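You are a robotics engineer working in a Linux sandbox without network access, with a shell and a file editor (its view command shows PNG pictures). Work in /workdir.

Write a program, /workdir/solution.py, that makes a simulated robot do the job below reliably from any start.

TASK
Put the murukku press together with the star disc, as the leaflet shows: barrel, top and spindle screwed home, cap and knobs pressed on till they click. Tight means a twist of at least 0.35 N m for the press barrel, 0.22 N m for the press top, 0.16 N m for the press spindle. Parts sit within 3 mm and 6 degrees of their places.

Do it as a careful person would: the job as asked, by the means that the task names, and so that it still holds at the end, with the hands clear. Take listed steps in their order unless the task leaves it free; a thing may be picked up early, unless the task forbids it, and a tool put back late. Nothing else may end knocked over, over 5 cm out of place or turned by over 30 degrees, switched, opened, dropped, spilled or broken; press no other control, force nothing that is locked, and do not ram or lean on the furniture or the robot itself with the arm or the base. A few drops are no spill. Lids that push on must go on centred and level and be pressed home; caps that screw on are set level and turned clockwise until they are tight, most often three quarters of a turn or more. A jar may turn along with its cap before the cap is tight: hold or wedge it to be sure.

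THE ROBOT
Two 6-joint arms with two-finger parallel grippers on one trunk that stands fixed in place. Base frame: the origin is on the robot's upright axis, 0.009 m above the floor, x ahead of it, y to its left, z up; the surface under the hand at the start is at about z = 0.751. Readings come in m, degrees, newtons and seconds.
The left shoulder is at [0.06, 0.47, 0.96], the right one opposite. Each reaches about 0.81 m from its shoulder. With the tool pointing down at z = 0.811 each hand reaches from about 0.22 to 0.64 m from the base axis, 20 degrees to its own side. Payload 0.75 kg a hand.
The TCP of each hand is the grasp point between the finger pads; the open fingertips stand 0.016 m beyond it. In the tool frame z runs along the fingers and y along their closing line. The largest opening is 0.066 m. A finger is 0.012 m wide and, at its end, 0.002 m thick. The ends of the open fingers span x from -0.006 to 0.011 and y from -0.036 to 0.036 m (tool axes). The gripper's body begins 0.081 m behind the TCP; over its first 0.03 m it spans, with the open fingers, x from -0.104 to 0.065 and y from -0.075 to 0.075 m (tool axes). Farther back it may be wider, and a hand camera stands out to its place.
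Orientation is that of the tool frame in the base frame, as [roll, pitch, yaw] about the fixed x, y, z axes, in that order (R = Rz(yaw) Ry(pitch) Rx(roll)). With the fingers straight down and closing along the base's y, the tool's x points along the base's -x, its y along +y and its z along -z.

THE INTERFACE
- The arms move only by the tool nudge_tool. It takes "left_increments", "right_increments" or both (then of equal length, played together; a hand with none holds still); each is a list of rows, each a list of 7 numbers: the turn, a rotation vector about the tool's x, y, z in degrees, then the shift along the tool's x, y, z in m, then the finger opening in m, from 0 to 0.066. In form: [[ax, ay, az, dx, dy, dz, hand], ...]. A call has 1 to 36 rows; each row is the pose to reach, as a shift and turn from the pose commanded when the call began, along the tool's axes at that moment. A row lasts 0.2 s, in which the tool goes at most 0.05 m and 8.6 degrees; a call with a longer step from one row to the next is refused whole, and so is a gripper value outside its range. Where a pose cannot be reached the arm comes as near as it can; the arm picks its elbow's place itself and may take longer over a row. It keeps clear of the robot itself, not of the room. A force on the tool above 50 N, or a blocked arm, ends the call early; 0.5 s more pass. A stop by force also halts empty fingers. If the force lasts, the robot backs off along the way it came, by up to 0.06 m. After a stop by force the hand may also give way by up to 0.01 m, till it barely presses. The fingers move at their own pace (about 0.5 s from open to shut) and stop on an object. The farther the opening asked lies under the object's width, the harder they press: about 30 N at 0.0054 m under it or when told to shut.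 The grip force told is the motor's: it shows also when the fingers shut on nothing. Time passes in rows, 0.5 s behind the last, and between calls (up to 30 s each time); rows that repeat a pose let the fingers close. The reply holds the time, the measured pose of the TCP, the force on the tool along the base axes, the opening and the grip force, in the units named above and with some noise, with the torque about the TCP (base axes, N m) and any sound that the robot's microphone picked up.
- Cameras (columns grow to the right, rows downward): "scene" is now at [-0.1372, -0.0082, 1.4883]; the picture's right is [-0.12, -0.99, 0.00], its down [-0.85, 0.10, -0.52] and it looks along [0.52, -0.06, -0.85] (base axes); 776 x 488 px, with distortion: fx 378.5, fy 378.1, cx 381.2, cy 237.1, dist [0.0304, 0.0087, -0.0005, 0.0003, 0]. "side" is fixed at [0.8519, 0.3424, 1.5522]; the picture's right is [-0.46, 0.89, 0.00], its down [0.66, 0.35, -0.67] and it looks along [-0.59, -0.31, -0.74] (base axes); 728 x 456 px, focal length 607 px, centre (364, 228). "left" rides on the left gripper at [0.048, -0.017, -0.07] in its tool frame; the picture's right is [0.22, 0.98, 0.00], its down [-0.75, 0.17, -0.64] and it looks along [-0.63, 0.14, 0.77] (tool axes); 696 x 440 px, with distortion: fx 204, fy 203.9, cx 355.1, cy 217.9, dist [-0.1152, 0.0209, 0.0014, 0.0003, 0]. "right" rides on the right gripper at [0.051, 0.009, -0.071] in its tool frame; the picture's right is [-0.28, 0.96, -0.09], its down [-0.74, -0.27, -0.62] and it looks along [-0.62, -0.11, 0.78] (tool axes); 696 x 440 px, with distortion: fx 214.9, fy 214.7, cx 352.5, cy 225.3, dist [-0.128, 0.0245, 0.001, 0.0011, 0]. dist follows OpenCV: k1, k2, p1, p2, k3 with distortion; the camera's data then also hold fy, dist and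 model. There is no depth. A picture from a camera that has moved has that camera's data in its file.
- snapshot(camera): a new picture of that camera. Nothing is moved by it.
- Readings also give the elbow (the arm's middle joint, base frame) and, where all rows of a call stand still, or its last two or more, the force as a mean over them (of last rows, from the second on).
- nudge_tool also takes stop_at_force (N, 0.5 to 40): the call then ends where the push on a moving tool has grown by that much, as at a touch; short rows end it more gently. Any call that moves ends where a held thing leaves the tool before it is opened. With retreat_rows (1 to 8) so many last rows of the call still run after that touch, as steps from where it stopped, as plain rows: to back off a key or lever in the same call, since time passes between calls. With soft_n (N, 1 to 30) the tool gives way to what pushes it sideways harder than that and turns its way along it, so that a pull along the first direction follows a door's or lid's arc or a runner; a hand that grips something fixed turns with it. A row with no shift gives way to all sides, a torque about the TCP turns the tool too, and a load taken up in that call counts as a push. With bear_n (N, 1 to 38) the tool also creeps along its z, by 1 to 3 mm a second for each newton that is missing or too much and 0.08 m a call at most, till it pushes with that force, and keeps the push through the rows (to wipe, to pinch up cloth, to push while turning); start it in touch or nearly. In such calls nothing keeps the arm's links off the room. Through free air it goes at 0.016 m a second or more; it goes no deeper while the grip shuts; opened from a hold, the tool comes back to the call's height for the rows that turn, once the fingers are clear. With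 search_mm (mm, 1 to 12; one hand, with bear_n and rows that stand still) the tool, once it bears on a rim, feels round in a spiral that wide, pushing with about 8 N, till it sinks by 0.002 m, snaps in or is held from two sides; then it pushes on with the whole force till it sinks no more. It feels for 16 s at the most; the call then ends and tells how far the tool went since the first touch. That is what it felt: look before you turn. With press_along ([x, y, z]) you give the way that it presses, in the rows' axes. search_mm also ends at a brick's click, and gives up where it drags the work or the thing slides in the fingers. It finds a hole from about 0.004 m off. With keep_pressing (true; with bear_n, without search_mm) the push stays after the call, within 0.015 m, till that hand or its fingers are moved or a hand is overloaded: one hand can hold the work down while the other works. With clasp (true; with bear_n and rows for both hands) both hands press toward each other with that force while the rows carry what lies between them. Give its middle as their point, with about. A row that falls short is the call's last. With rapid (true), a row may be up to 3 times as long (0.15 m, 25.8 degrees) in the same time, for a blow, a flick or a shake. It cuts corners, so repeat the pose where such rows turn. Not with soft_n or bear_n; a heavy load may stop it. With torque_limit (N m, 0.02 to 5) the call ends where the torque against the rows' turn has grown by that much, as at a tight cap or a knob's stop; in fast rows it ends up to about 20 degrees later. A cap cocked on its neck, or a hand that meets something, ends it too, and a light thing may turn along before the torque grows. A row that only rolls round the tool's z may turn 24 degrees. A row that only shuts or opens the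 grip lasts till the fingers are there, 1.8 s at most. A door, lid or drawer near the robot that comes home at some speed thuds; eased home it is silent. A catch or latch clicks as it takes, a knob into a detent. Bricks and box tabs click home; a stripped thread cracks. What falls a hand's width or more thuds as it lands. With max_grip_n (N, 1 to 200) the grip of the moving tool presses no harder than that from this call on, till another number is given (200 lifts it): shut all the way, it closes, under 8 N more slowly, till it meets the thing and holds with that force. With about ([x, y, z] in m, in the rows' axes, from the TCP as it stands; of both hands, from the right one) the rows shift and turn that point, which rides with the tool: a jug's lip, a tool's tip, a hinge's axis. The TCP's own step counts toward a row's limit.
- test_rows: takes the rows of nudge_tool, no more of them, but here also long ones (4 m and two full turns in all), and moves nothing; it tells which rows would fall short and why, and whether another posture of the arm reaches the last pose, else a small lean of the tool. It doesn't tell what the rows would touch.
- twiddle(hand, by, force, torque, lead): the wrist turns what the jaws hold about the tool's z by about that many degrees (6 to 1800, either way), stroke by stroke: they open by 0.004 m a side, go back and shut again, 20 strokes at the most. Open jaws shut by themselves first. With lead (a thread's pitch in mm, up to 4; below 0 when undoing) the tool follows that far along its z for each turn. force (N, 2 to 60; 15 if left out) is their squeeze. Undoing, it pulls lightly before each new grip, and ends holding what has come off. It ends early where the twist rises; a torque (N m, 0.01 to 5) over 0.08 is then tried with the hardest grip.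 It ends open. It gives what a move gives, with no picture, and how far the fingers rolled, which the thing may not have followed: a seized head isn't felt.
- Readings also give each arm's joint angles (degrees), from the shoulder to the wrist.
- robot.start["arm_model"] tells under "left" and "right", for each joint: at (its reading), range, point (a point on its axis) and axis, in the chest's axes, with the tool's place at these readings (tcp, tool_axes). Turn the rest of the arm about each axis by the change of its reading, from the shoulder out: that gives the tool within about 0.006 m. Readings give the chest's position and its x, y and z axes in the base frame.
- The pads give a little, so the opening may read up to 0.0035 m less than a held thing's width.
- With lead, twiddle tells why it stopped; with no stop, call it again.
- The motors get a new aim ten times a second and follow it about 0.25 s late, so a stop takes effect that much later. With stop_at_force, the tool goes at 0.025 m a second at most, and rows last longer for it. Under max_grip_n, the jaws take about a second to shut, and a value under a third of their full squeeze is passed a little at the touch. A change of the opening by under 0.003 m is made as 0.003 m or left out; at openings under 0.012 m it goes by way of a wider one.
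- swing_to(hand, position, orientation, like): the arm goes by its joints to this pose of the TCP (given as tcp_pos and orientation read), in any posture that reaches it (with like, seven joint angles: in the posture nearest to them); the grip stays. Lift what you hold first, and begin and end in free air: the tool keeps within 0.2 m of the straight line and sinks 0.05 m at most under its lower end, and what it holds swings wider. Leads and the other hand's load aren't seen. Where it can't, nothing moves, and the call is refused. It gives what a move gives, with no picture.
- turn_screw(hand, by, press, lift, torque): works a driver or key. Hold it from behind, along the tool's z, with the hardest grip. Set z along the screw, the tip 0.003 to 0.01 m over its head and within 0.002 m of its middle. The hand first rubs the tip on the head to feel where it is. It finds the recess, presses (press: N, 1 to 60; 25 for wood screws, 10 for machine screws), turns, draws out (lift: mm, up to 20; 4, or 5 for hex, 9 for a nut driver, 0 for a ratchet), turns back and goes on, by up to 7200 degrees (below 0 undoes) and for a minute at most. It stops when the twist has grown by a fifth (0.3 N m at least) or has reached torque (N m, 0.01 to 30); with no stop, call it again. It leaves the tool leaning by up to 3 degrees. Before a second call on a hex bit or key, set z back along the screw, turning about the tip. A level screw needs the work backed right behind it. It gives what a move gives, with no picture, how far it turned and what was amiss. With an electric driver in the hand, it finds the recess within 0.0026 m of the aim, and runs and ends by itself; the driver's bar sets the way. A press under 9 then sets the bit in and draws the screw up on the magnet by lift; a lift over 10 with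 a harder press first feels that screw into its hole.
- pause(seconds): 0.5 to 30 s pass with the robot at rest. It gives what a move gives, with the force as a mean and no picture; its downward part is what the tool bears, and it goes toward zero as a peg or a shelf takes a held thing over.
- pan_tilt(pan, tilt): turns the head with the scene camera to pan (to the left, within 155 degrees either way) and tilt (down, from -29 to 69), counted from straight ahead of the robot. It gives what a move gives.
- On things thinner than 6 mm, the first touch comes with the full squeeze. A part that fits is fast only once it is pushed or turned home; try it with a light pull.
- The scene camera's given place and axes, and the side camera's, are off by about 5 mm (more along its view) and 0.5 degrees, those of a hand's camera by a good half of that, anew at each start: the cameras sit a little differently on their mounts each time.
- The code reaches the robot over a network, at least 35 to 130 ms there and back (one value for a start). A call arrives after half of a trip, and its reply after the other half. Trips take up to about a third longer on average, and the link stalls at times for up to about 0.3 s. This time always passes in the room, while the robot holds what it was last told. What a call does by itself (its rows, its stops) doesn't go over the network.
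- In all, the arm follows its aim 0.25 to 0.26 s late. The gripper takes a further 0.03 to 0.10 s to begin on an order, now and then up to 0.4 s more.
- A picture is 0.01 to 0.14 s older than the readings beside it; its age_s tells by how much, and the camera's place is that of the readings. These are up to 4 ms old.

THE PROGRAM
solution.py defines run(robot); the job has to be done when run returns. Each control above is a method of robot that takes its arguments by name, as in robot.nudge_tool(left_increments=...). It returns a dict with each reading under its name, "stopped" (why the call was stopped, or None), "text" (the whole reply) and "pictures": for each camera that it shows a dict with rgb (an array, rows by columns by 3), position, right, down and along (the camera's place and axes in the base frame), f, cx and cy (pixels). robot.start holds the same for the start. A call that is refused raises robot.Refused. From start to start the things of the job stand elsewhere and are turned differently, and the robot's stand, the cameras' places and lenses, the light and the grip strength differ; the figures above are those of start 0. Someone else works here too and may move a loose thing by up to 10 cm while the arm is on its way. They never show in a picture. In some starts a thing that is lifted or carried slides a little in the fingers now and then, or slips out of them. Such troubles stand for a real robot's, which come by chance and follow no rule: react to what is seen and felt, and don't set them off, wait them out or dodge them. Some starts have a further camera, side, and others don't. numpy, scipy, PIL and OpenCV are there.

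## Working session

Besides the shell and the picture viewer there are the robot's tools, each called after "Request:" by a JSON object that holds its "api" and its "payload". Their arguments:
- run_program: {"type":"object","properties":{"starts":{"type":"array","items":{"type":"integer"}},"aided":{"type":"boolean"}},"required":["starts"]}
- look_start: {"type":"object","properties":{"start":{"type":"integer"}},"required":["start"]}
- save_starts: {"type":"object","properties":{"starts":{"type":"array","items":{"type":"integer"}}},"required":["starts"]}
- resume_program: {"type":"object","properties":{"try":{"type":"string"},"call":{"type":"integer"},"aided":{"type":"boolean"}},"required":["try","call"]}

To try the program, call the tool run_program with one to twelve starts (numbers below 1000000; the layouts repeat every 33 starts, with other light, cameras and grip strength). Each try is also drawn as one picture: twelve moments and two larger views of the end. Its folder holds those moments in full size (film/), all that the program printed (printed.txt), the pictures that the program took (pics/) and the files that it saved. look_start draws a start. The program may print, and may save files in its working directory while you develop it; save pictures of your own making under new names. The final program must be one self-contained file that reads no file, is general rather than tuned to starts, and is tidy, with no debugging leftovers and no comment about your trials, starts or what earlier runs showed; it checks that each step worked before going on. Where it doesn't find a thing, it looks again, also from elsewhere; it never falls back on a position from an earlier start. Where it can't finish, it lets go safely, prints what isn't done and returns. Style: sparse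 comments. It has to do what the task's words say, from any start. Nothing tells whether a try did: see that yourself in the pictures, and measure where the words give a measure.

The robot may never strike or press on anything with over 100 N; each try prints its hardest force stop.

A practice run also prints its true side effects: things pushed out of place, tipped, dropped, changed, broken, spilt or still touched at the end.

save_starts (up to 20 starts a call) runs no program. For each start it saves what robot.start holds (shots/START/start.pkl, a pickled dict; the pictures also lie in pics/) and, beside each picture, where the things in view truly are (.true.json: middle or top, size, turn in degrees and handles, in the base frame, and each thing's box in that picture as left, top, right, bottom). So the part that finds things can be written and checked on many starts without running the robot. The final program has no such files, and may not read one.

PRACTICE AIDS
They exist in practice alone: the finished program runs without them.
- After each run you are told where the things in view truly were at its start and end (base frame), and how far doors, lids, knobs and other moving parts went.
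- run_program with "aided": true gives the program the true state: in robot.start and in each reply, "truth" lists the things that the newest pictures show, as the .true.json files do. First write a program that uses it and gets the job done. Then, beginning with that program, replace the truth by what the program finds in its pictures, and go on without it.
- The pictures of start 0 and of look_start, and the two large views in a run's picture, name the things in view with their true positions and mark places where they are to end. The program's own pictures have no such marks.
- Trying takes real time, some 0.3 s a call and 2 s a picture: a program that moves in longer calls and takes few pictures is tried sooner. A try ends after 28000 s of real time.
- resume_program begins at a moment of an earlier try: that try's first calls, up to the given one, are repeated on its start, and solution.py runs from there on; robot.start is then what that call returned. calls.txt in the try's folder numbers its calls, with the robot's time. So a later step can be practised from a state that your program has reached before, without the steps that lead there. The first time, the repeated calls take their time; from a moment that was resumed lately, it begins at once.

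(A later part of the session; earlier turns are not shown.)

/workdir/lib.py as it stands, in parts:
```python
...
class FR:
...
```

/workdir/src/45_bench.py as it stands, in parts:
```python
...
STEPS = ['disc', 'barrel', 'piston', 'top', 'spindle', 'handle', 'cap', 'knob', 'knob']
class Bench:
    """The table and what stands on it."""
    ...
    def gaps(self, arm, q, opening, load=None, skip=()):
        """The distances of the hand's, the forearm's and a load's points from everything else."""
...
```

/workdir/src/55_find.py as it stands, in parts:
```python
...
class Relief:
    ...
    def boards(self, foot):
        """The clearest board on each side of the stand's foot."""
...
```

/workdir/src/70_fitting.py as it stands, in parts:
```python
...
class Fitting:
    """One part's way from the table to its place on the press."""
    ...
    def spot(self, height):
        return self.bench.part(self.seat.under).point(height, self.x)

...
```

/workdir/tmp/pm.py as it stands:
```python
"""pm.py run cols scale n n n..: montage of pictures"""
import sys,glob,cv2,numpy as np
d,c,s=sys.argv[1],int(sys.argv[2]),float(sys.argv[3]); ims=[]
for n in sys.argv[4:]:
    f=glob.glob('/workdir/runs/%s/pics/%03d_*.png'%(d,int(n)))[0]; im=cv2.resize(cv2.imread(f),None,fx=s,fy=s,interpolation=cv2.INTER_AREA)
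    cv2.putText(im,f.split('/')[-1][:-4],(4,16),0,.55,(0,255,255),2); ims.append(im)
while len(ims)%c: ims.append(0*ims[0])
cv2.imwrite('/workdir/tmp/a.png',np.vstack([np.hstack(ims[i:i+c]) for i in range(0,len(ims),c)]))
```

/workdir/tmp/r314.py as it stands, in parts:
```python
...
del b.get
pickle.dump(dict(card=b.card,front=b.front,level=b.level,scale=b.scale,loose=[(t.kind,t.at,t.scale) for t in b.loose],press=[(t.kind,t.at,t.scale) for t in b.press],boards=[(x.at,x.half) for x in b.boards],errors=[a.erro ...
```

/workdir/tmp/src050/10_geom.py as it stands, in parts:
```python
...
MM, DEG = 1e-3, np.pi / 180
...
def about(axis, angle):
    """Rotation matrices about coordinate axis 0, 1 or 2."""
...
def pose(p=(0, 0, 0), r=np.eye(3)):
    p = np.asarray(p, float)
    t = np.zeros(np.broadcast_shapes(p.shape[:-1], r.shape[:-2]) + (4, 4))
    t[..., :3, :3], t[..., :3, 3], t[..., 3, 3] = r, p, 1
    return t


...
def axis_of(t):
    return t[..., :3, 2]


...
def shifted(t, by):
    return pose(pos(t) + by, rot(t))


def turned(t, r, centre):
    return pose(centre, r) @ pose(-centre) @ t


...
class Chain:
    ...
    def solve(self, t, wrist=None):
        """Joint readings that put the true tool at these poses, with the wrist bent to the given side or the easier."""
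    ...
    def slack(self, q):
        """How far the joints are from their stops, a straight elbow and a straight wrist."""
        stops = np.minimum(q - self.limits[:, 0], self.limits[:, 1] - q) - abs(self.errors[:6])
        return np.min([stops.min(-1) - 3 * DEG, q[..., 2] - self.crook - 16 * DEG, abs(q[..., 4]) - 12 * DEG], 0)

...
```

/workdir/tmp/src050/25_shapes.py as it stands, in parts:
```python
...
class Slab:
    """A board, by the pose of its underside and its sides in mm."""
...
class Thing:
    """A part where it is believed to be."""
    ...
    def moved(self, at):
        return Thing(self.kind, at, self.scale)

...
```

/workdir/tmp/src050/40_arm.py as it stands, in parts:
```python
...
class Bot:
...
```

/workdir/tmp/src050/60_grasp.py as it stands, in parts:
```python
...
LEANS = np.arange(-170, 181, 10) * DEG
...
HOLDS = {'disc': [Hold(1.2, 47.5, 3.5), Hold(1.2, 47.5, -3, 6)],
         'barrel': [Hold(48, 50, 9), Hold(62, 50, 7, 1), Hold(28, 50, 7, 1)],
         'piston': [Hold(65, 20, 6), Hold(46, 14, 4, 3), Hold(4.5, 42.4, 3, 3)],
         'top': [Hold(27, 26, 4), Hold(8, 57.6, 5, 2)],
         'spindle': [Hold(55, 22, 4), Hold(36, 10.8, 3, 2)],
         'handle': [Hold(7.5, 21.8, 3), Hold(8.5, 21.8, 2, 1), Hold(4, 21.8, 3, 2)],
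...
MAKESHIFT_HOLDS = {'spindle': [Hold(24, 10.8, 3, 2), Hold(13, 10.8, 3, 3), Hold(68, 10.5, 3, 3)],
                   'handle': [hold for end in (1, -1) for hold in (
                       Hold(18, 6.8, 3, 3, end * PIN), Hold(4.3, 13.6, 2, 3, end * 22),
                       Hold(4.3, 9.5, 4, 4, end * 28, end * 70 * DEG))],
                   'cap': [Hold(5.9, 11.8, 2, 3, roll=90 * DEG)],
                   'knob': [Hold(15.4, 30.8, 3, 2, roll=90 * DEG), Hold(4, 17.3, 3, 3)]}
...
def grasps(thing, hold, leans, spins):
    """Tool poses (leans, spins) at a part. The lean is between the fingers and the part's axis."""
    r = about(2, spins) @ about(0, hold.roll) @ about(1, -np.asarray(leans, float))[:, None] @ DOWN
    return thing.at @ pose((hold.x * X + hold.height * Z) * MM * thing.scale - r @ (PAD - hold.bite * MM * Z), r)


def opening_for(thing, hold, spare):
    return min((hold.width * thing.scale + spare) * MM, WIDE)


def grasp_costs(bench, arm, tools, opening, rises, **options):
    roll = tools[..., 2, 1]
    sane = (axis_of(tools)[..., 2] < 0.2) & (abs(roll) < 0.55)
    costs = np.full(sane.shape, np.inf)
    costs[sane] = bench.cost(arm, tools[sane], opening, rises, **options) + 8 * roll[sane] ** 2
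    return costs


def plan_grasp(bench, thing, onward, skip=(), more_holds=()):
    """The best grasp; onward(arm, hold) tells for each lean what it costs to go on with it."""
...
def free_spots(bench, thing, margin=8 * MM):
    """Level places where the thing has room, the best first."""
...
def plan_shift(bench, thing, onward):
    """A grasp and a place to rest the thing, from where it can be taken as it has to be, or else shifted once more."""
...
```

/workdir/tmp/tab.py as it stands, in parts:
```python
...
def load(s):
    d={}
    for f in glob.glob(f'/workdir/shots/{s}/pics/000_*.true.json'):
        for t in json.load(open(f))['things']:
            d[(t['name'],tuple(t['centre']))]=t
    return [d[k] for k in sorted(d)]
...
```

```bash
cd /workdir && cat lib.py | head -60; cat src/10_geom.py | sed -n 1,197p
```

```text
import glob as _g, pickle, time, sys, os
for _f in sorted(_g.glob('/workdir/src/[0-9]*.py')): exec(compile(open(_f).read(), _f, 'exec'))
np.set_printoptions(precision=2,suppress=True,linewidth=200)
from tmp.tab import load as truth_of
def readlog(dir):
    L=[]; f=open(dir+'/log.pkl','rb')
    while True:
        try: L.append(pickle.load(f))
        except EOFError: break
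    files={c:sorted(_g.glob(f'{dir}/pics/*_{c}.png'),key=lambda x:int(os.path.basename(x).split('_')[0])) for c in('left','right','scene','side')}
    for l in L:
        for c,p in l[3]['pictures'].items(): p['file']=files[c].pop(0) if files[c] else None
    return L
def logviews(L,ch):
    V=[]
    for n,name,kw,r in L:
        if 'left_joint angles' in r: last=r
        for c,p in r['pictures'].items():
            if name=='start': continue
            k=ch.get(c); v=View(dict(p,rgb=cv2.imread(p['file'])[...,::-1]),k,k and k.joints(last),k and last[c+'_opening']); v.n=n; v.truth=r.get('truth'); v.file=p['file']; V.append(v)
    return V
def mont(ims,c,f='/workdir/tmp/a.png'):
    H=max(i.shape[0] for i in ims);W=max(i.shape[1] for i in ims);n=-(-len(ims)//c); o=np.zeros((n*H,c*W,3),np.uint8)
    for k,i in enumerate(ims): o[k//c*H:k//c*H+i.shape[0],k%c*W:k%c*W+i.shape[1]]=i
    cv2.imwrite(f,o[...,::-1])
def surveyed(dir):
    """calibrated survey views, cached"""
    L=readlog(dir); st=L[0][3]; ch={n:Chain(st,n) for n in('left','right')}
    V=logviews(L,ch); V=V[:29]; f=dir+'/cal.pkl'
    if not os.path.exists(f):
        card=find_card(V[0])[0]; r=calibrate(V,list(ch.values()),card); pickle.dump((card,r,[v.pose for v in V],{n:c.errors for n,c in ch.items()}),open(f,'wb'))
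    card,r,P,E=pickle.load(open(f,'rb'))
    for v,p in zip(V,P): v.pose=p
    for n in ch: ch[n].errors=E[n]
    for v in V[1:]: v.mask_fingers()
    return V,ch,card_through(r[0],card),r
NAMES={'press stand':'stand','star disc':'disc','pinhole disc':'disc','ribbon disc':'disc','press piston':'piston','cross handle':'handle','press barrel':'barrel','press top':'top','press spindle':'spindle','spindle cap':'cap','wooden knob':'knob','disc board':'tray','spindle board':'board'}
def trues(st):
    o={}
    for t in truth_of(st):
        if t['name'] in NAMES: o.setdefault(NAMES[t['name']],[]).append(t)
    return o
NOTES=[]
def note(*a): NOTES.append(a)
def draw(im,proj,things,eye,col=(255,0,0),sp=.001):
    for t in things:
        for u in proj(t.edges(eye(t),sp)[0]).round().astype(int):
            if 0<=u[1]<im.shape[0] and 0<=u[0]<im.shape[1]: im[u[1],u[0]]=col
class FR:
    Refused=KeyError; n=0
    def __init__(s,st): s.start=st
def marked(d,n=None,upto=None):
    """the bench at the last mark up to call n, arms as at call n"""
    L=readlog('runs/'+d); st=dict(L[0][3]); n=n or L[-1][0]
    for c,p in st['pictures'].items(): p['rgb']=cv2.imread(p['file'])[...,::-1]
    m=max(k for k in (int(f.split('_')[-1][:-4]) for f in _g.glob('runs/%s/mark_*.pkl'%d)) if k<=n); S=pickle.load(open('runs/%s/mark_%d.pkl'%(d,m),'rb'))
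    b=Bench(Bot(FR(st))); b.level,b.scale,b.card,b.front=S[2:6]; b.unseen=0; b.L=L
    b.press,b.loose=[[Thing(*t) for t in l] for l in S[6:8]]; b.boards=[Slab(*x) for x in S[8]]
    b.bot.reply=dict([l[3] for l in L if l[0]<=n and 'left_joint angles' in l[3]][-1])
    for a,e in zip(b.bot.arms,S[9]):
"""Puts the murukku press together with two soft arms, by eye and by touch."""
from collections import Counter, namedtuple
from contextlib import suppress
from copy import copy
from functools import cache, cached_property
from itertools import product

import cv2
import numpy as np
from scipy import ndimage, sparse
from scipy.sparse.csgraph import connected_components
from scipy.spatial import ConvexHull, cKDTree
from scipy.spatial.transform import Rotation

MM, DEG = 1e-3, np.pi / 180
X, Y, Z = np.eye(3)
DOWN = np.diag([-1.0, 1.0, -1.0])
WIDE = 0.066
ROUGH_TABLE = 0.758


class Trouble(Exception):
    """A step did not work; it may be tried again."""


# ---------------------------------------------------------------- geometry

def norm(v):
    return np.linalg.norm(v, axis=-1)


def unit(v):
    return v / np.maximum(norm(v), 1e-12)[..., None]


def wrap(angle, period=2 * np.pi):
    return (angle + period / 2) % period - period / 2


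def heading_of(v):
    return np.arctan2(v[..., 1], v[..., 0])


def turn(vector):
    return Rotation.from_rotvec(vector).as_matrix()


def turn_of(matrix):
    return Rotation.from_matrix(matrix).as_rotvec()


def uprighting(axis):
    """The least rotation that makes this axis point up."""
    across = np.cross(axis, Z)
    return turn(unit(across) * np.arctan2(norm(across), axis[2]))


def about(axis, angle):
    """Rotation matrices about coordinate axis 0, 1 or 2."""
    angle = np.asarray(angle, float)
    i, j = (axis + 1) % 3, (axis + 2) % 3
    m = np.zeros(angle.shape + (3, 3))
    m[..., axis, axis] = 1
    m[..., i, i] = m[..., j, j] = np.cos(angle)
    m[..., j, i] = np.sin(angle)
    m[..., i, j] = -m[..., j, i]
    return m


def skew(v):
    return np.cross(np.eye(3), v[..., None, :])


def pose(p=(0, 0, 0), r=np.eye(3)):
    p = np.asarray(p, float)
    t = np.zeros(np.broadcast_shapes(p.shape[:-1], r.shape[:-2]) + (4, 4))
    t[..., :3, :3], t[..., :3, 3], t[..., 3, 3] = r, p, 1
    return t


def pos(t):
    return t[..., :3, 3]


def rot(t):
    return t[..., :3, :3]


def axis_of(t):
    return t[..., :3, 2]


def inverse(t):
    return np.linalg.inv(t)


def apply(t, points):
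    """Points (n, 3) under one pose or a stack of poses."""
    return points @ np.swapaxes(rot(t), -1, -2) + (pos(t)[..., None, :] if np.ndim(points) > 1 else pos(t))


def shifted(t, by):
    return pose(pos(t) + by, rot(t))


def turned(t, r, centre):
    return pose(centre, r) @ pose(-centre) @ t


def nudged(t, step):
    return pose(pos(t) + step[:3], turn(step[3:]) @ rot(t))


def step_between(a, b):
    return np.r_[pos(b) - pos(a), turn_of(rot(b) @ rot(a).T)]


def grid(*axes):
    return np.stack(np.meshgrid(*axes, indexing='ij'), -1).reshape(-1, len(axes))


class Chain:
    """An arm's kinematics, as it is read and as it truly is."""
    # joint zeros, base shift, camera shift, camera tilt
    SPREAD = np.r_[np.array([0.6, 0.4, 0.6, 3, 3, 3]) * DEG, [6 * MM] * 3, [0.25 * MM] * 3, [0.3 * DEG] * 2]

    def __init__(self, start, name):
        model = start['arm_model'][name]
        points = np.array(model['point'])
        upper = points[3] - points[1]
        self.name = name
        self.side = 1 if name == 'left' else -1
        self.signs = np.array([-self.side, 1, 1, -self.side, 1, -self.side])
        self.shoulder = points[1] + start['chest position']
        self.upper, self.fore = norm(upper), norm(points[5] - points[3])
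        self.hand = norm(model['tcp'] - points[5])
        ahead = about(2, -self.side * model['at'][0] * DEG) @ X
        self.crook = np.arctan2(upper @ ahead, upper[2]) - model['at'][1] * DEG
        self.limits = np.delete(model['range'], 2, 0) * DEG
        self.errors, self.askew = np.zeros(len(self.SPREAD)), np.zeros(3)

    def links(self, q):
        """Elbow, wrist and tool pose of the faultless arm."""
        base = about(2, q[..., 0])
        fore = base @ about(1, q[..., 1] + q[..., 2])
        r = fore @ about(2, q[..., 3]) @ about(1, q[..., 4]) @ about(2, q[..., 5])
        elbow = self.shoulder + self.upper * (base @ about(1, q[..., 1] + self.crook))[..., 2]
        wrist = elbow + self.fore * fore[..., 2]
        return elbow, wrist, pose(wrist + self.hand * r[..., 2], r)

    def nominal(self, q):
        return self.links(q)[2]

    def flange(self, q, errors):
        return shifted(self.nominal(q + errors[:6]), errors[6:9])

    def tool(self, q):
        return self.flange(q, self.errors)

    def camera(self, q, read, errors):
        mount = inverse(self.nominal(q)) @ read
        return self.flange(q, errors) @ nudged(pose(self.askew), np.r_[errors[9:], 0]) @ mount

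    def jacobian(self, q):
        t = self.tool(q + np.vstack([np.zeros(6), 1e-5 * np.eye(6)]))
        return np.array([step_between(t[0], b) for b in t[1:]]).T / 1e-5

    def solve(self, t, wrist=None):
        """Joint readings that put the true tool at these poses, with the wrist bent to the given side or the easier."""
        w = pos(t) - self.hand * axis_of(t) - self.errors[6:9] - self.shoulder
        a, b = self.upper, self.fore
        bend = np.arccos(np.clip((norm(w) ** 2 - a * a - b * b) / (2 * a * b), -1, 1))
        heading = np.arctan2(w[..., 1], w[..., 0])
        lift = np.arctan2(norm(w[..., :2]), w[..., 2]) - np.arctan2(b * np.sin(bend), a + b * np.cos(bend))
        m = np.swapaxes(about(2, heading) @ about(1, lift + bend), -1, -2) @ rot(t)
        down, up = (np.stack([heading, lift - self.crook, bend + self.crook,
                              np.arctan2(s * m[..., 1, 2], s * m[..., 0, 2]),
                              s * np.arccos(np.clip(m[..., 2, 2], -1, 1)),
                              np.arctan2(s * m[..., 2, 1], -s * m[..., 2, 0])], -1) - self.errors[:6] for s in (1, -1))
        if wrist is None:
            wrist = norm(up[..., 3::2] * [1.3, 1]) - norm(down[..., 3::2] * [1.3, 1])
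        return np.where(np.asarray(wrist)[..., None] >= 0, down, up)

    def slack(self, q):
        """How far the joints are from their stops, a straight elbow and a straight wrist."""
        stops = np.minimum(q - self.limits[:, 0], self.limits[:, 1] - q) - abs(self.errors[:6])
        return np.min([stops.min(-1) - 3 * DEG, q[..., 2] - self.crook - 16 * DEG, abs(q[..., 4]) - 12 * DEG], 0)

    def joints(self, reply):
        """The joint readings, made finer with the tool's reading."""
        q = np.delete(reply[self.name + '_joint angles'], 2) * self.signs * DEG
        read = pose(reply[self.name + '_tcp_pos'],
                    Rotation.from_euler('xyz', reply[self.name + '_orientation'], degrees=True).as_matrix())
        t = self.nominal(q + np.vstack([np.zeros(6), 1e-5 * np.eye(6)]))
        weight = np.r_[[15.0] * 3, [1.0] * 3]
        j = np.array([step_between(t[0], b) * weight for b in t[1:]]).T / 1e-5
        return q + np.linalg.solve(j.T @ j + np.eye(6), j.T @ (step_between(t[0], read) * weight))
```

View /workdir/runs/053_start314/film.png

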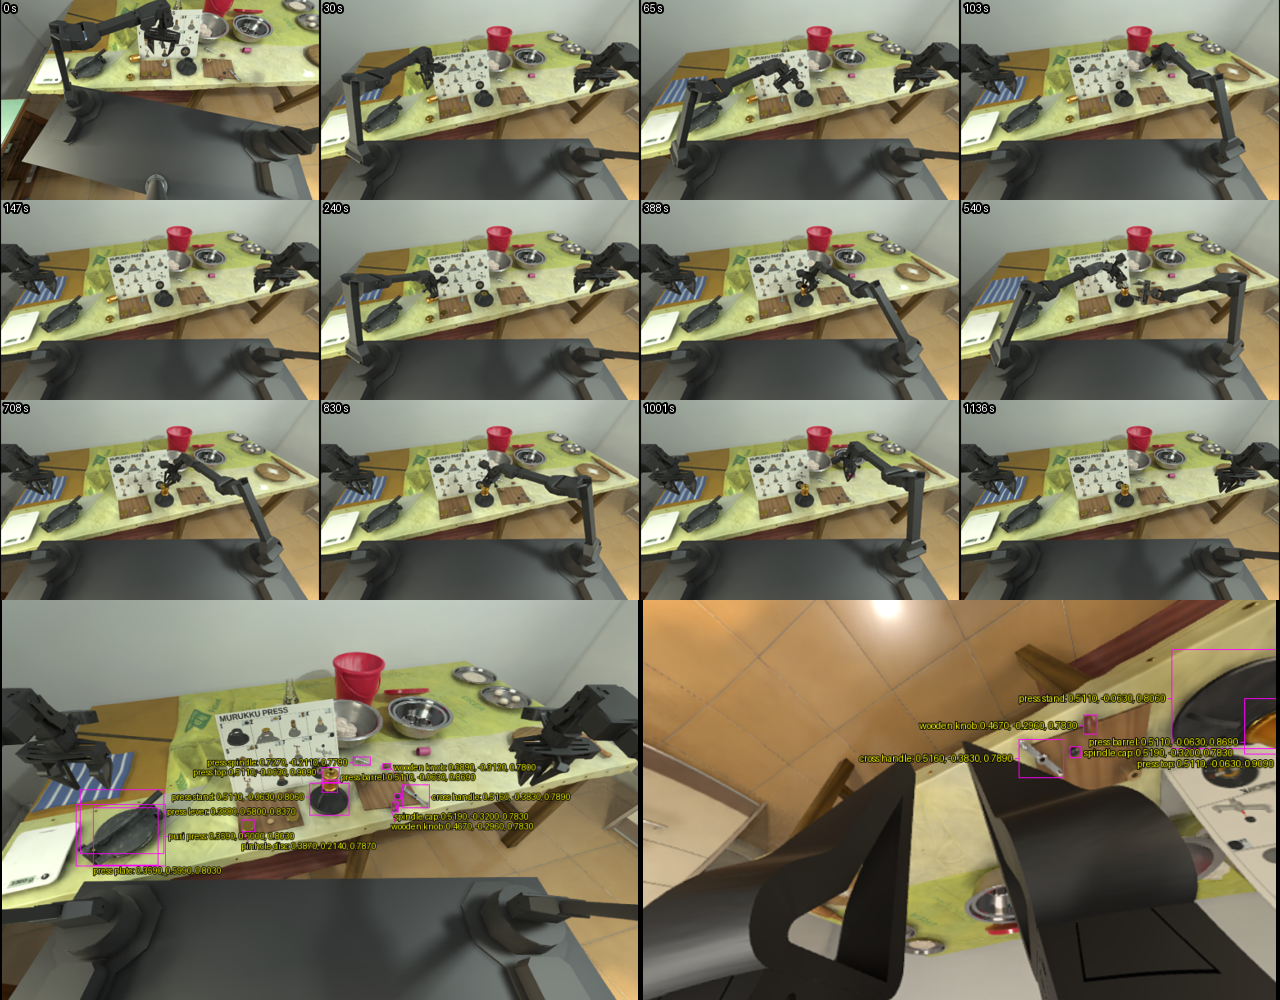

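```bash
cd /workdir && cat > tmp/b314.py <<'E'
from lib import *
def bench314():
    st=pickle.load(open('shots/314/start.pkl','rb')); b=Bench(Bot(FR(st))); S=pickle.load(open('tmp/b314.pkl','rb'))
    b.card,b.front,b.level,b.scale,b.station=[S[k] for k in('card','front','level','scale','station')]; b.unseen=0
    b.loose=[Thing(*t) for t in S['loose']]; b.press=[Thing(*t) for t in S['press']]
    b.boards=[]
    for at,half in S['boards']:
        s=Slab(at,half*2/MM); s.at=at; s.half=half; b.boards.append(s)
    for a,e in zip(b.bot.arms,S['errors']): a.errors=e; a.q=a.parked
    return b
def build(b,upto):
    for k in STEPS[:STEPS.index(upto)]:
        f=Fitting(b,k); b.press.append(Thing(k,pose(f.spot(f.seat.home)),b.scale)); b.loose.remove(next(t for t in b.loose if t.kind==k))
E
cat > tmp/t.py <<'E'
from tmp.b314 import *
b=bench314(); build(b,'spindle')
t=next(t for t in b.loose if t.kind=='spindle'); arm=b.bot.arms[1]
print(arm.upper,arm.fore,arm.hand,arm.errors[:6]/DEG,arm.errors[6:9]/MM, [ (x.middle,x.half) for x in b.boards])
for hold in HOLDS['spindle']+MAKESHIFT_HOLDS['spindle']:
    tools=grasps(t,hold,LEANS,np.arange(0,360,15)*DEG).reshape(-1,4,4)
    roll=tools[:,2,1]; 
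    for lim in (0.55,0.8):
      sane=(axis_of(tools)[:,2]<0.2)&(abs(roll)<lim)
      T=tools[sane]; op=opening_for(t,hold,5)
      q=arm.solve(T); sl=arm.slack(q); g=b.gaps(arm,q,op,skip=(t,)).min(1)
      bend=(q[:,2]-arm.crook)/DEG
      print(hold,lim,len(T),'reach',(sl>0).sum(),'free',((g>0.5*MM)&(bend>0)).sum(),'best bend among free',bend[g>0.5*MM].max(initial=-1).round(1),'best gap among reach',(g[sl>0].max(initial=-1)/MM).round(1))
f=Fitting(b,'spindle')
print(plan_grasp(b,t,f.onward).cost, plan_shift(b,t,f.onward)[0])
print(plan_grasp(b,t,lambda a,h:np.zeros(len(LEANS)),more_holds=MAKESHIFT_HOLDS['spindle']))
print(free_spots(b,t))
E
./py tmp/t.py; grep -n "class Slab" -A22 src/25_shapes.py; cat src/15_hand.py
```

```text
0.30583363124417823 0.2999266243600258 0.1997380534600255 [ 0.58  0.1  -0.43 -1.2  -0.67  1.82] [ 2.33 -0.58 -4.45] [(array([0.46, 0.15, 0.77]), array([0.08, 0.11, 0.  ])), (array([ 0.57, -0.28,  0.77]), array([0.09, 0.11, 0.  ]))]
Hold(height=55, width=22, bite=4, penalty=0, x=0, roll=0) 0.55 210 reach 8 free 37 best bend among free 23.6 best gap among reach -1.0
Hold(height=55, width=22, bite=4, penalty=0, x=0, roll=0) 0.8 294 reach 15 free 45 best bend among free 23.6 best gap among reach -1.0
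Hold(height=36, width=10.8, bite=3, penalty=2, x=0, roll=0) 0.55 210 reach 8 free 32 best bend among free 25.8 best gap among reach -0.4
Hold(height=36, width=10.8, bite=3, penalty=2, x=0, roll=0) 0.8 294 reach 15 free 43 best bend among free 25.8 best gap among reach -0.4
Hold(height=24, width=10.8, bite=3, penalty=2, x=0, roll=0) 0.55 210 reach 14 free 20 best bend among free 0.4 best gap among reach -0.7
Hold(height=24, width=10.8, bite=3, penalty=2, x=0, roll=0) 0.8 294 reach 22 free 25 best bend among free 0.4 best gap among reach -0.7
Hold(height=13, width=10.8, bite=3, penalty=3, x=0, roll=0) 0.55 210 reach 17 free 8 best bend among free 0.4 best gap among reach -2.3
Hold(height=13, width=10.8, bite=3, penalty=3, x=0, roll=0) 0.8 294 reach 27 free 13 best bend among free 0.4 best gap among reach -2.3
Hold(height=68, width=10.5, bite=3, penalty=3, x=0, roll=0) 0.55 210 reach 4 free 58 best bend among free 34.7 best gap among reach 2.5
Hold(height=68, width=10.5, bite=3, penalty=3, x=0, roll=0) 0.8 294 reach 9 free 80 best bend among free 34.7 best gap among reach 2.5
inf 8.105131605367292
Grasp(cost=np.float64(6.925591289260885), thing=<lib.Thing object at 0x7ff3f39b0f30>, arm=<lib.Arm object at 0x7ff3f3ede0d0>, hold=Hold(height=68, width=10.5, bite=3, penalty=3, x=0, roll=0), tool=array([[ 0.08,  0.77,  0.63,  0.73],
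       [ 0.82, -0.41,  0.39, -0.2 ],
       [ 0.56,  0.49, -0.67,  0.79],
       [ 0.  ,  0.  ,  0.  ,  1.  ]]), opening=np.float64(0.024075224245926095))
[array([0.47, 0.15, 0.77]), array([0.41, 0.31, 0.77]), array([ 0.53, -0.23,  0.77]), array([ 0.59, -0.28,  0.77]), array([ 0.63, -0.45,  0.77]), array([0.34, 0.29, 0.77])]
64:class Slab:
65-    """A board, by the pose of its underside and its sides in mm."""
66-
67-    def __init__(self, at, sides):
68-        self.at, self.half = at, np.array(sides) * MM / 2
69-        self.middle, self.extent = apply(at, self.half * Z), norm(self.half)
70-
71-    def distance(self, points, inset=0):
72-        beyond = abs((points - self.middle) @ rot(self.at)) - self.half + inset * (X + Y)
73-        return norm(np.maximum(beyond, 0)) + np.minimum(beyond.max(-1), 0)
74-
75-
76-class Thing:
77-    """A part where it is believed to be."""
78-
79-    def __init__(self, kind, at, scale=1.0):
80-        self.kind, self.at, self.scale = kind, at, scale
81-        self.lathes = SHAPES[kind]
82-
83-    def moved(self, at):
84-        return Thing(self.kind, at, self.scale)
85-
86-    @property


def lattice(x, y, z, radius):
    """Balls (x, y, z, radius) that fill a box given by its spans in mm."""
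    centres = grid(*[np.linspace(a + 0.7 * radius, b - 0.7 * radius, max(round((b - a) / radius / 1.2), 1))
                     for a, b in (x, y, z)])
    return np.c_[centres, np.full(len(centres), radius)] * MM


# A shut finger's corners at its tip, knuckle and root, in the tool frame.
FINGER = np.array([[(-2.3, 0, 16), (8, 0, 16), (8, 2, 16), (-2.3, 2, 16)],
                   [(-27, 7, -54), (26, 7, -47), (24, 28.5, -47), (-25, 23, -54)],
                   [(-20, 7, -84), (20, 7, -84), (20, 28, -84), (-20, 28, -84)]]) * MM
# The outline of its end, as the hand's camera sees it.
FINGERTIP = np.array([(11.5, 12.8, -4), (8.8, 0, 16), (-1.6, 0, 16), (-10.8, 2.7, -8)]) * MM
GRIPPER = np.vstack([lattice((-33, 33), (-76, 76), (-118, -81), 16), lattice((-113, -30), (-23, 23), (-140, -93), 17),
                     lattice((-32, 32), (-32, 32), (-230, -118), 30), lattice((36, 64), (-30, 30), (-84, -58), 17)])


def hand_balls(opening):
    rims = np.concatenate([FINGER, (FINGER + np.roll(FINGER, 1, 1)) / 2], 1)
    finger = np.vstack([rims[0] + share * (rims[1] - rims[0]) for share in np.linspace(0, 1, 9) ** 1.5])
    finger = np.pad(finger + opening / 2 * Y, ((0, 0), (0, 1)))
    return np.vstack([finger, finger * [1, -1, 1, 1], GRIPPER])
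```

```bash
cd /workdir && wc -l runs/053_start314/calls.txt; cat > tmp/t.py <<'E'
import json,glob,os,numpy as np
fs=sorted(glob.glob('runs/053_start314/pics/*.json'),key=lambda x:int(os.path.basename(x).split('_')[0]))
fs=[f for f in fs if 'true' not in f]
for f in fs[-40:]:
    p=json.load(open(f)); print(os.path.basename(f),np.round(p['position'],2),end='; ')
E
python tmp/t.py
```

```text
714 runs/053_start314/calls.txt
495_right.json [ 0.44 -0.19  0.97]; 500_left.json [0.45 0.   0.99]; 502_right.json [ 0.44 -0.19  0.97]; 511_right.json [ 0.46 -0.13  1.  ]; 519_right.json [ 0.45 -0.02  0.97]; 526_right.json [ 0.45 -0.02  0.97]; 533_right.json [ 0.44 -0.02  0.97]; 541_right.json [ 0.44 -0.02  0.97]; 548_right.json [ 0.44 -0.02  0.97]; 554_right.json [ 0.44 -0.02  0.97]; 561_right.json [ 0.44 -0.02  0.97]; 568_right.json [ 0.45 -0.12  0.97]; 574_right.json [ 0.45 -0.12  0.97]; 607_left.json [0.46 0.05 0.96]; 608_right.json [ 0.44 -0.11  0.99]; 624_left.json [0.37 0.43 1.04]; 628_left.json [0.39 0.28 1.06]; 632_left.json [0.45 0.21 1.06]; 636_left.json [0.49 0.13 1.06]; 640_left.json [0.44 0.22 1.05]; 644_left.json [0.43 0.15 1.05]; 648_left.json [0.39 0.23 1.06]; 652_left.json [0.37 0.27 1.04]; 656_left.json [0.4  0.18 1.07]; 661_left.json [0.35 0.04 1.05]; 665_left.json [0.4  0.17 1.05]; 669_left.json [0.34 0.05 1.04]; 675_right.json [ 0.59 -0.52  1.04]; 679_right.json [ 0.5  -0.49  1.04]; 683_right.json [ 0.57 -0.49  1.02]; 687_right.json [ 0.55 -0.3   1.04]; 691_right.json [ 0.52 -0.44  1.06]; 696_right.json [ 0.51 -0.37  1.05]; 700_right.json [ 0.44 -0.34  1.06]; 704_right.json [ 0.54 -0.25  1.04]; 708_right.json [ 0.53 -0.33  1.05]; 712_right.json [ 0.49 -0.29  1.07]; 716_right.json [ 0.49 -0.24  1.06]; 721_right.json [ 0.38 -0.21  1.04]; 729_right.json [ 0.67 -0.26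  0.84]; 
```

```bash
cd /workdir && ./py tmp/pm.py 053_start314 2 1 729 712; cat > tmp/t.py <<'E'
from tmp.b314 import *
b=bench314(); build(b,'spindle')
t0=next(t for t in b.loose if t.kind=='spindle'); arm=b.bot.arms[1]; rest=[t for t in b.loose if t is not t0]
rng=np.random.default_rng(0)
def feas(t,holds,spin,leans):
    b.loose=rest+[t]; best=np.inf
    for hold in holds:
        tools=grasps(t,hold,leans,np.arange(0,360,spin)*DEG)
        for sp in (5,9):
            best=min(best,grasp_costs(b,arm,tools,opening_for(t,hold,sp),(0,.012,.028,.045),thing=t).min())
    return best
H=HOLDS['spindle']+MAKESHIFT_HOLDS['spindle']
for k in range(16):
    t=t0.moved(shifted(turned(t0.at,about(2,rng.normal()*8*DEG),t0.middle),rng.normal(size=3)*[8,8,1]*MM))
    t1=time.time()
    print(((t.middle-t0.middle)/MM).round(), np.array([feas(t,H,15,LEANS),feas(t,H,5,LEANS),feas(t,[h._replace(bite=1.5) for h in H],15,LEANS),feas(t,[h._replace(bite=1.5) for h in H],5,LEANS)]),round(time.time()-t1,1))
E
cp tmp/a.png tmp/b.png; ./py tmp/t.py
```

```text
[-1.  5.  0.] [ inf 3.71 3.45 2.74] 0.8
[ 3. 10.  1.] [ inf 2.93 2.51 2.51] 0.8
[-10.  -5.   0.] [2.32 2.15 1.84 1.76] 1.2
[ -2. -10.  -1.] [2.85 2.02 1.88 1.61] 1.3
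[-3.  3.  1.] [2.38 2.38 2.04 2.04] 1.0
[11. -5.  0.] [ inf  inf 3.94 3.04] 0.7
[ 1. -6. -1.] [inf inf inf inf] 0.6
[ 2. -8. -0.] [3.15 3.15 2.43 2.43] 0.9
[4. 2. 0.] [ inf 3.47 3.17 2.75] 0.8
[-1.  6.  1.] [2.3  2.3  2.05 2.05] 1.0
[12. 11.  1.] [ inf 3.3  2.73 2.72] 0.8
[-3. 12.  2.] [3.78 2.74 2.48 2.44] 0.9
[11.  3. -1.] [inf inf inf inf] 0.4
[  5. -10.   0.] [ inf 3.39 3.13 2.7 ] 0.8
[ 6. -9. -1.] [ inf  inf  inf 3.69] 0.6
[-9. 14. -0.] [3.23 3.23 2.29 2.29] 0.9
```

View /workdir/tmp/b.png

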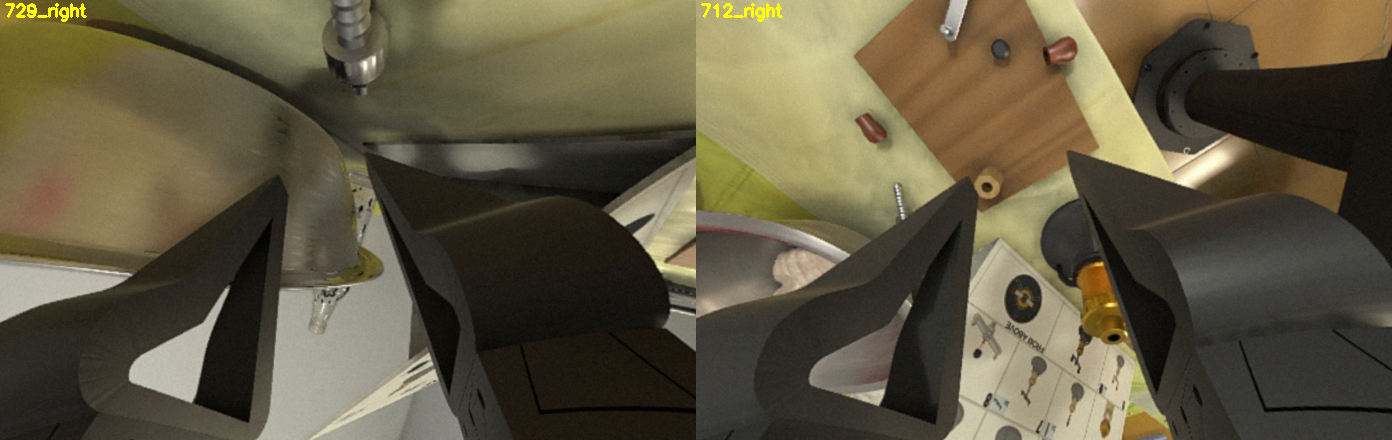

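```bash
cd /workdir && cp solution.py tmp/solution053.py && cp -r src tmp/src053 && sed -n 240,260p runs/053_start319/calls.txt | cut -c1-200; cat > solution.py <<'E'
import numpy as np
def run(robot):
    r=robot.start
    print(r['text'][:900])
    for c in ('right','scene'):
        r=robot.snapshot(camera=c)
        for t in r.get('truth') or []:
            if 'stand' in str(t.get('name')) or 'barrel' in str(t.get('name')): print(t)
E
```

```text
240 422.8 s nudge_tool
241 423.8 s nudge_tool
242 424.8 s nudge_tool
243 426.1 s nudge_tool
244 435.6 s nudge_tool
245 438.4 s nudge_tool
246 439.7 s nudge_tool
247 439.8 s snapshot
248 447.8 s nudge_tool
249 450.2 s nudge_tool
250 451.4 s nudge_tool
251 452.7 s nudge_tool
252 456.1 s nudge_tool
253 457.5 s nudge_tool
254 458.4 s swing_to
255 459.5 s pause
256 459.6 s snapshot
257 462.5 s nudge_tool
258 463.7 s nudge_tool
259 464.9 s nudge_tool
260 474.4 s nudge_tool
```

Request:
{"api": "resume_program", "payload": {"try": "053_start319", "call": 251, "aided": true}}

```text
start 319: the simulator could not run this start; take another
```

Request:
{"api": "resume_program", "payload": {"try": "053_start319", "call": 247, "aided": true}}

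```text
start 319: the program ran to its end; ended at 440 s after 2 calls; force stops 0; side effects: the hand isn't clear of mp base; picture: runs/056_start319/film.png
truly, at the start (base frame, m): press stand middle [0.42, -0.059, 0.79], turned -69.0 degrees; star disc middle [0.38, 0.16, 0.771], turned -91.0 degrees; press piston middle [0.51, 0.327, 0.788], turned 14.0 degrees; cross handle middle [0.477, -0.242, 0.772], turned -158.0 degrees; press barrel middle [0.463, 0.232, 0.798], turned 172.0 degrees; press top middle [0.464, 0.118, 0.776], turned 172.0 degrees; press spindle middle [0.548, -0.346, 0.762], turned 24.0 degrees; spindle cap middle [0.326, -0.409, 0.758], turned 18.0 degrees; wooden knob middle [0.538, -0.289, 0.763], turned 102.0 degrees; wooden knob middle [0.297, -0.342, 0.763], turned -100.0 degrees; ribbon disc middle [0.374, 0.088, 0.771], turned -91.0 degrees; pinhole disc middle [0.376, 0.23, 0.771], turned -91.0 degrees; disc board middle [0.428, 0.158, 0.761], turned -91.0 degrees; spindle board middle [0.422, -0.277, 0.771], turned -92.0 degrees; murukku leaflet middle [0.631, 0.049, 0.885], turned -93.0 degrees
truly, at the end (base frame, m): press stand middle [0.419, -0.059, 0.79], turned -70.0 degrees; star disc middle [0.42, -0.06, 0.817], turned 170.0 degrees; press piston middle [0.51, 0.327, 0.788], turned 14.0 degrees; cross handle middle [0.477, -0.242, 0.772], turned -158.0 degrees; press barrel middle [0.419, -0.059, 0.857], turned 135.0 degrees; press top middle [0.464, 0.118, 0.776], turned 172.0 degrees; press spindle middle [0.548, -0.346, 0.762], turned 24.0 degrees; spindle cap middle [0.326, -0.409, 0.758], turned 18.0 degrees; wooden knob middle [0.538, -0.289, 0.763], turned 102.0 degrees; wooden knob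 middle [0.297, -0.342, 0.763], turned -100.0 degrees; ribbon disc middle [0.374, 0.088, 0.771], turned -91.0 degrees; murukku leaflet middle [0.631, 0.049, 0.885], turned -93.0 degrees; spindle board middle [0.422, -0.277, 0.771], turned -92.0 degrees; disc board middle [0.428, 0.158, 0.761], turned -91.0 degrees; pinhole disc middle [0.376, 0.23, 0.771], turned -91.0 degrees; press lever middle [0.514, 0.594, 0.819], turned to -0.0 degrees (shut 0.0, open 140.0)
truly, parts that move: press lever turns from 0 (shut) to 140 (open) degrees: -0 at the start, -0 to -0 on the way, -0 at the end; press plate turns from 0 (shut) to 112 (open) degrees: -0 at the start, -0 to -0 on the way, -0 at the end
taken
{'name': 'press stand', 'centre': [0.419, -0.059, 0.79], 'size': [0.15, 0.15, 0.076], 'yaw': -70.0, 'tilt': 0, 'foot_top_z': [0.752, 0.828]}
{'name': 'press barrel', 'centre': [0.419, -0.059, 0.857], 'size': [0.056, 0.056, 0.075], 'yaw': 135.0, 'tilt': 0, 'foot_top_z': [0.819, 0.894]}
{'name': 'press stand', 'centre': [0.419, -0.059, 0.79], 'size': [0.15, 0.15, 0.076], 'yaw': -70.0, 'tilt': 0, 'foot_top_z': [0.752, 0.828]}
{'name': 'press barrel', 'centre': [0.419, -0.059, 0.857], 'size': [0.056, 0.056, 0.075], 'yaw': 135.0, 'tilt': 0, 'foot_top_z': [0.819, 0.894]}
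```

Request:
{"api": "resume_program", "payload": {"try": "053_start319", "call": 249, "aided": true}}

```text
start 319: the program ran to its end; ended at 451 s after 2 calls; force stops 0; side effects: the hand isn't clear of mp base; picture: runs/057_start319/film.png
truly, at the start (base frame, m): press stand middle [0.42, -0.059, 0.79], turned -69.0 degrees; star disc middle [0.38, 0.16, 0.771], turned -91.0 degrees; press piston middle [0.51, 0.327, 0.788], turned 14.0 degrees; cross handle middle [0.477, -0.242, 0.772], turned -158.0 degrees; press barrel middle [0.463, 0.232, 0.798], turned 172.0 degrees; press top middle [0.464, 0.118, 0.776], turned 172.0 degrees; press spindle middle [0.548, -0.346, 0.762], turned 24.0 degrees; spindle cap middle [0.326, -0.409, 0.758], turned 18.0 degrees; wooden knob middle [0.538, -0.289, 0.763], turned 102.0 degrees; wooden knob middle [0.297, -0.342, 0.763], turned -100.0 degrees; ribbon disc middle [0.374, 0.088, 0.771], turned -91.0 degrees; pinhole disc middle [0.376, 0.23, 0.771], turned -91.0 degrees; disc board middle [0.428, 0.158, 0.761], turned -91.0 degrees; spindle board middle [0.422, -0.277, 0.771], turned -92.0 degrees; murukku leaflet middle [0.631, 0.049, 0.885], turned -93.0 degrees
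truly, at the end (base frame, m): press stand middle [0.419, -0.059, 0.79], turned -70.0 degrees; press piston middle [0.51, 0.327, 0.788], turned 14.0 degrees; cross handle middle [0.477, -0.242, 0.772], turned -158.0 degrees; press barrel middle [0.419, -0.059, 0.857], turned 135.0 degrees; press top middle [0.464, 0.118, 0.776], turned 172.0 degrees; press spindle middle [0.548, -0.346, 0.762], turned 24.0 degrees; spindle cap middle [0.326, -0.409, 0.758], turned 18.0 degrees; wooden knob middle [0.538, -0.289, 0.763], turned 102.0 degrees; wooden knob middle [0.297, -0.342, 0.763], turned -100.0 degrees; ribbon disc middle [0.374, 0.088, 0.771], turned -91.0 degrees; murukku leaflet middle [0.631, 0.049, 0.885], turned -93.0 degrees; spindle board middle [0.422, -0.277, 0.771], turned -92.0 degrees; disc board middle [0.428, 0.158, 0.761], turned -91.0 degrees; pinhole disc middle [0.376, 0.23, 0.771], turned -91.0 degrees; press lever middle [0.514, 0.594, 0.819], turned to -0.0 degrees (shut 0.0, open 140.0); press plate middle [0.484, 0.613, 0.785], turned to -0.0 degrees (shut 0.0, open 112.0)
truly, parts that move: press lever turns from 0 (shut) to 140 (open) degrees: -0 at the start, -0 to -0 on the way, -0 at the end; press plate turns from 0 (shut) to 112 (open) degrees: -0 at the start, -0 to -0 on the way, -0 at the end
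clock: 450.2
left_tcp_pos: [0.2999, 0.5, 1.0802]
left_orientation: [179.8, 0.1, -179.8]
left_wrist_force: [-0.2, 0.7, -0.2]
left_wrist_torque: [0.02, -0.16, -0.01]
left_opening: 0.0601
left_gripper_force: 0.1
left_joint angles: [-7.0, -22.2, 0.0, 108.4, -0.2, 93.7, -6.9]
left_elbow: [0.002, 0.4629, 1.26]
right_tcp_pos: [0.4165, -0.0646, 0.8633]
right_orientation: [-178.6, 1.4, 28.6]
right_wrist_force: [5.2, 5.5, -3.0]
right_wrist_torque: [0.08, 0.02, -0.03]
right_opening: 0.0638
right_gripper_force: 0.2
right_joint angles: [48.0, 44.1, 0.0, 59.7, 1.8, 77.1, -161.1]
right_elbow: [0.228, -0.283, 1.1338]
right joints allow a turn about the tool's z of: [330.0, -10.0]
chest position: [0.0, 0.0002, 0.9598]
chest axes: [[1.0, 0.0, 0.0], [0.0, 1.0, 0.0], [0.0, 0.0, 1.0]]
head pan, tilt: [0.0, 47.1]
{'name': 'press stand', 'centre': [0.419, -0.059, 0.79], 'size': [0.15, 0.15, 0.076], 'yaw': -70.0, 'tilt': 0, 'foot_top_z': [0.752, 0.828]}
{'name': 'press barrel', 'centre': [0.419, -0.059, 0.857], 'size': [0.056, 0.056, 0.075], 'yaw': 135.0, 'tilt': 0, 'foot_top_z': [0.819, 0.894]}
{'name': 'press stand', 'centre': [0.419, -0.059, 0.79], 'size': [0.15, 0.15, 0.076], 'yaw': -70.0, 'tilt': 0, 'foot_top_z': [0.752, 0.828]}
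{'name': 'press barrel', 'centre': [0.419, -0.059, 0.857], 'size': [0.056, 0.056, 0.075], 'yaw': 135.0, 'tilt': 0, 'foot_top_z': [0.819, 0.894]}
```

Request:
{"api": "resume_program", "payload": {"try": "053_start319", "call": 251, "aided": true}}

```text
start 319: the program ran to its end; ended at 453 s after 2 calls; force stops 0; side effects: mp barrel is still touched; picture: runs/058_start319/film.png
truly, at the start (base frame, m): press stand middle [0.42, -0.059, 0.79], turned -69.0 degrees; star disc middle [0.38, 0.16, 0.771], turned -91.0 degrees; press piston middle [0.51, 0.327, 0.788], turned 14.0 degrees; cross handle middle [0.477, -0.242, 0.772], turned -158.0 degrees; press barrel middle [0.463, 0.232, 0.798], turned 172.0 degrees; press top middle [0.464, 0.118, 0.776], turned 172.0 degrees; press spindle middle [0.548, -0.346, 0.762], turned 24.0 degrees; spindle cap middle [0.326, -0.409, 0.758], turned 18.0 degrees; wooden knob middle [0.538, -0.289, 0.763], turned 102.0 degrees; wooden knob middle [0.297, -0.342, 0.763], turned -100.0 degrees; ribbon disc middle [0.374, 0.088, 0.771], turned -91.0 degrees; pinhole disc middle [0.376, 0.23, 0.771], turned -91.0 degrees; disc board middle [0.428, 0.158, 0.761], turned -91.0 degrees; spindle board middle [0.422, -0.277, 0.771], turned -92.0 degrees; murukku leaflet middle [0.631, 0.049, 0.885], turned -93.0 degrees
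truly, at the end (base frame, m): press stand middle [0.419, -0.059, 0.79], turned -70.0 degrees; press piston middle [0.51, 0.327, 0.788], turned 14.0 degrees; cross handle middle [0.477, -0.242, 0.772], turned -158.0 degrees; press barrel middle [0.419, -0.059, 0.857], turned 135.0 degrees; press top middle [0.464, 0.118, 0.776], turned 172.0 degrees; press spindle middle [0.548, -0.346, 0.762], turned 24.0 degrees; spindle cap middle [0.326, -0.409, 0.758], turned 18.0 degrees; wooden knob middle [0.538, -0.289, 0.763], turned 102.0 degrees; wooden knob middle [0.297, -0.342, 0.763], turned -100.0 degrees; ribbon disc middle [0.374, 0.088, 0.771], turned -91.0 degrees; murukku leaflet middle [0.631, 0.049, 0.885], turned -93.0 degrees; spindle board middle [0.422, -0.277, 0.771], turned -92.0 degrees; disc board middle [0.428, 0.158, 0.761], turned -91.0 degrees; pinhole disc middle [0.376, 0.23, 0.771], turned -91.0 degrees; press lever middle [0.514, 0.594, 0.819], turned to -0.0 degrees (shut 0.0, open 140.0); press plate middle [0.484, 0.613, 0.785], turned to -0.0 degrees (shut 0.0, open 112.0)
truly, parts that move: press lever turns from 0 (shut) to 140 (open) degrees: -0 at the start, -0 to -0 on the way, -0 at the end; press plate turns from 0 (shut) to 112 (open) degrees: -0 at the start, -0 to -0 on the way, -0 at the end
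clock: 452.7
left_tcp_pos: [0.2998, 0.5, 1.0802]
left_orientation: [179.8, 0.1, -179.8]
left_wrist_force: [-0.2, 0.7, -0.2]
left_mean force: [-0.32, -0.22, -0.6]
left_wrist_torque: [0.02, -0.17, -0.02]
left_opening: 0.0601
left_gripper_force: 0.0
left_joint angles: [-7.0, -22.2, 0.0, 108.4, -0.2, 93.7, -6.9]
left_elbow: [0.0019, 0.4629, 1.26]
right_tcp_pos: [0.4171, -0.0644, 0.8604]
right_orientation: [-178.6, 1.3, 29.0]
right_wrist_force: [-0.8, 1.9, 6.4]
right_mean force: [0.36, 1.73, 5.75]
right_wrist_torque: [-0.22, 0.08, 0.01]
right_opening: 0.0477
right_gripper_force: 31.8
right_joint angles: [48.0, 44.2, 0.0, 59.9, 1.8, 76.6, -161.4]
right_elbow: [0.2289, -0.2831, 1.1331]
right joints allow a turn about the tool's z of: [330.0, -10.0]
chest position: [-0.0001, 0.0002, 0.9598]
chest axes: [[1.0, 0.0, 0.0001], [0.0, 1.0, 0.0], [-0.0001, 0.0, 1.0]]
head pan, tilt: [0.0, 47.1]
{'name': 'press stand', 'centre': [0.419, -0.059, 0.79], 'size': [0.15, 0.15, 0.076], 'yaw': -70.0, 'tilt': 0, 'foot_top_z': [0.752, 0.828]}
{'name': 'press barrel', 'centre': [0.419, -0.059, 0.857], 'size': [0.056, 0.056, 0.075], 'yaw': 135.0, 'tilt': 0, 'foot_top_z': [0.819, 0.894]}
{'name': 'press stand', 'centre': [0.419, -0.059, 0.79], 'size': [0.15, 0.15, 0.076], 'yaw': -70.0, 'tilt': 0, 'foot_top_z': [0.752, 0.828]}
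{'name': 'press barrel', 'centre': [0.419, -0.059, 0.857], 'size': [0.056, 0.056, 0.075], 'yaw': 135.0, 'tilt': 0, 'foot_top_z': [0.819, 0.894]}
```

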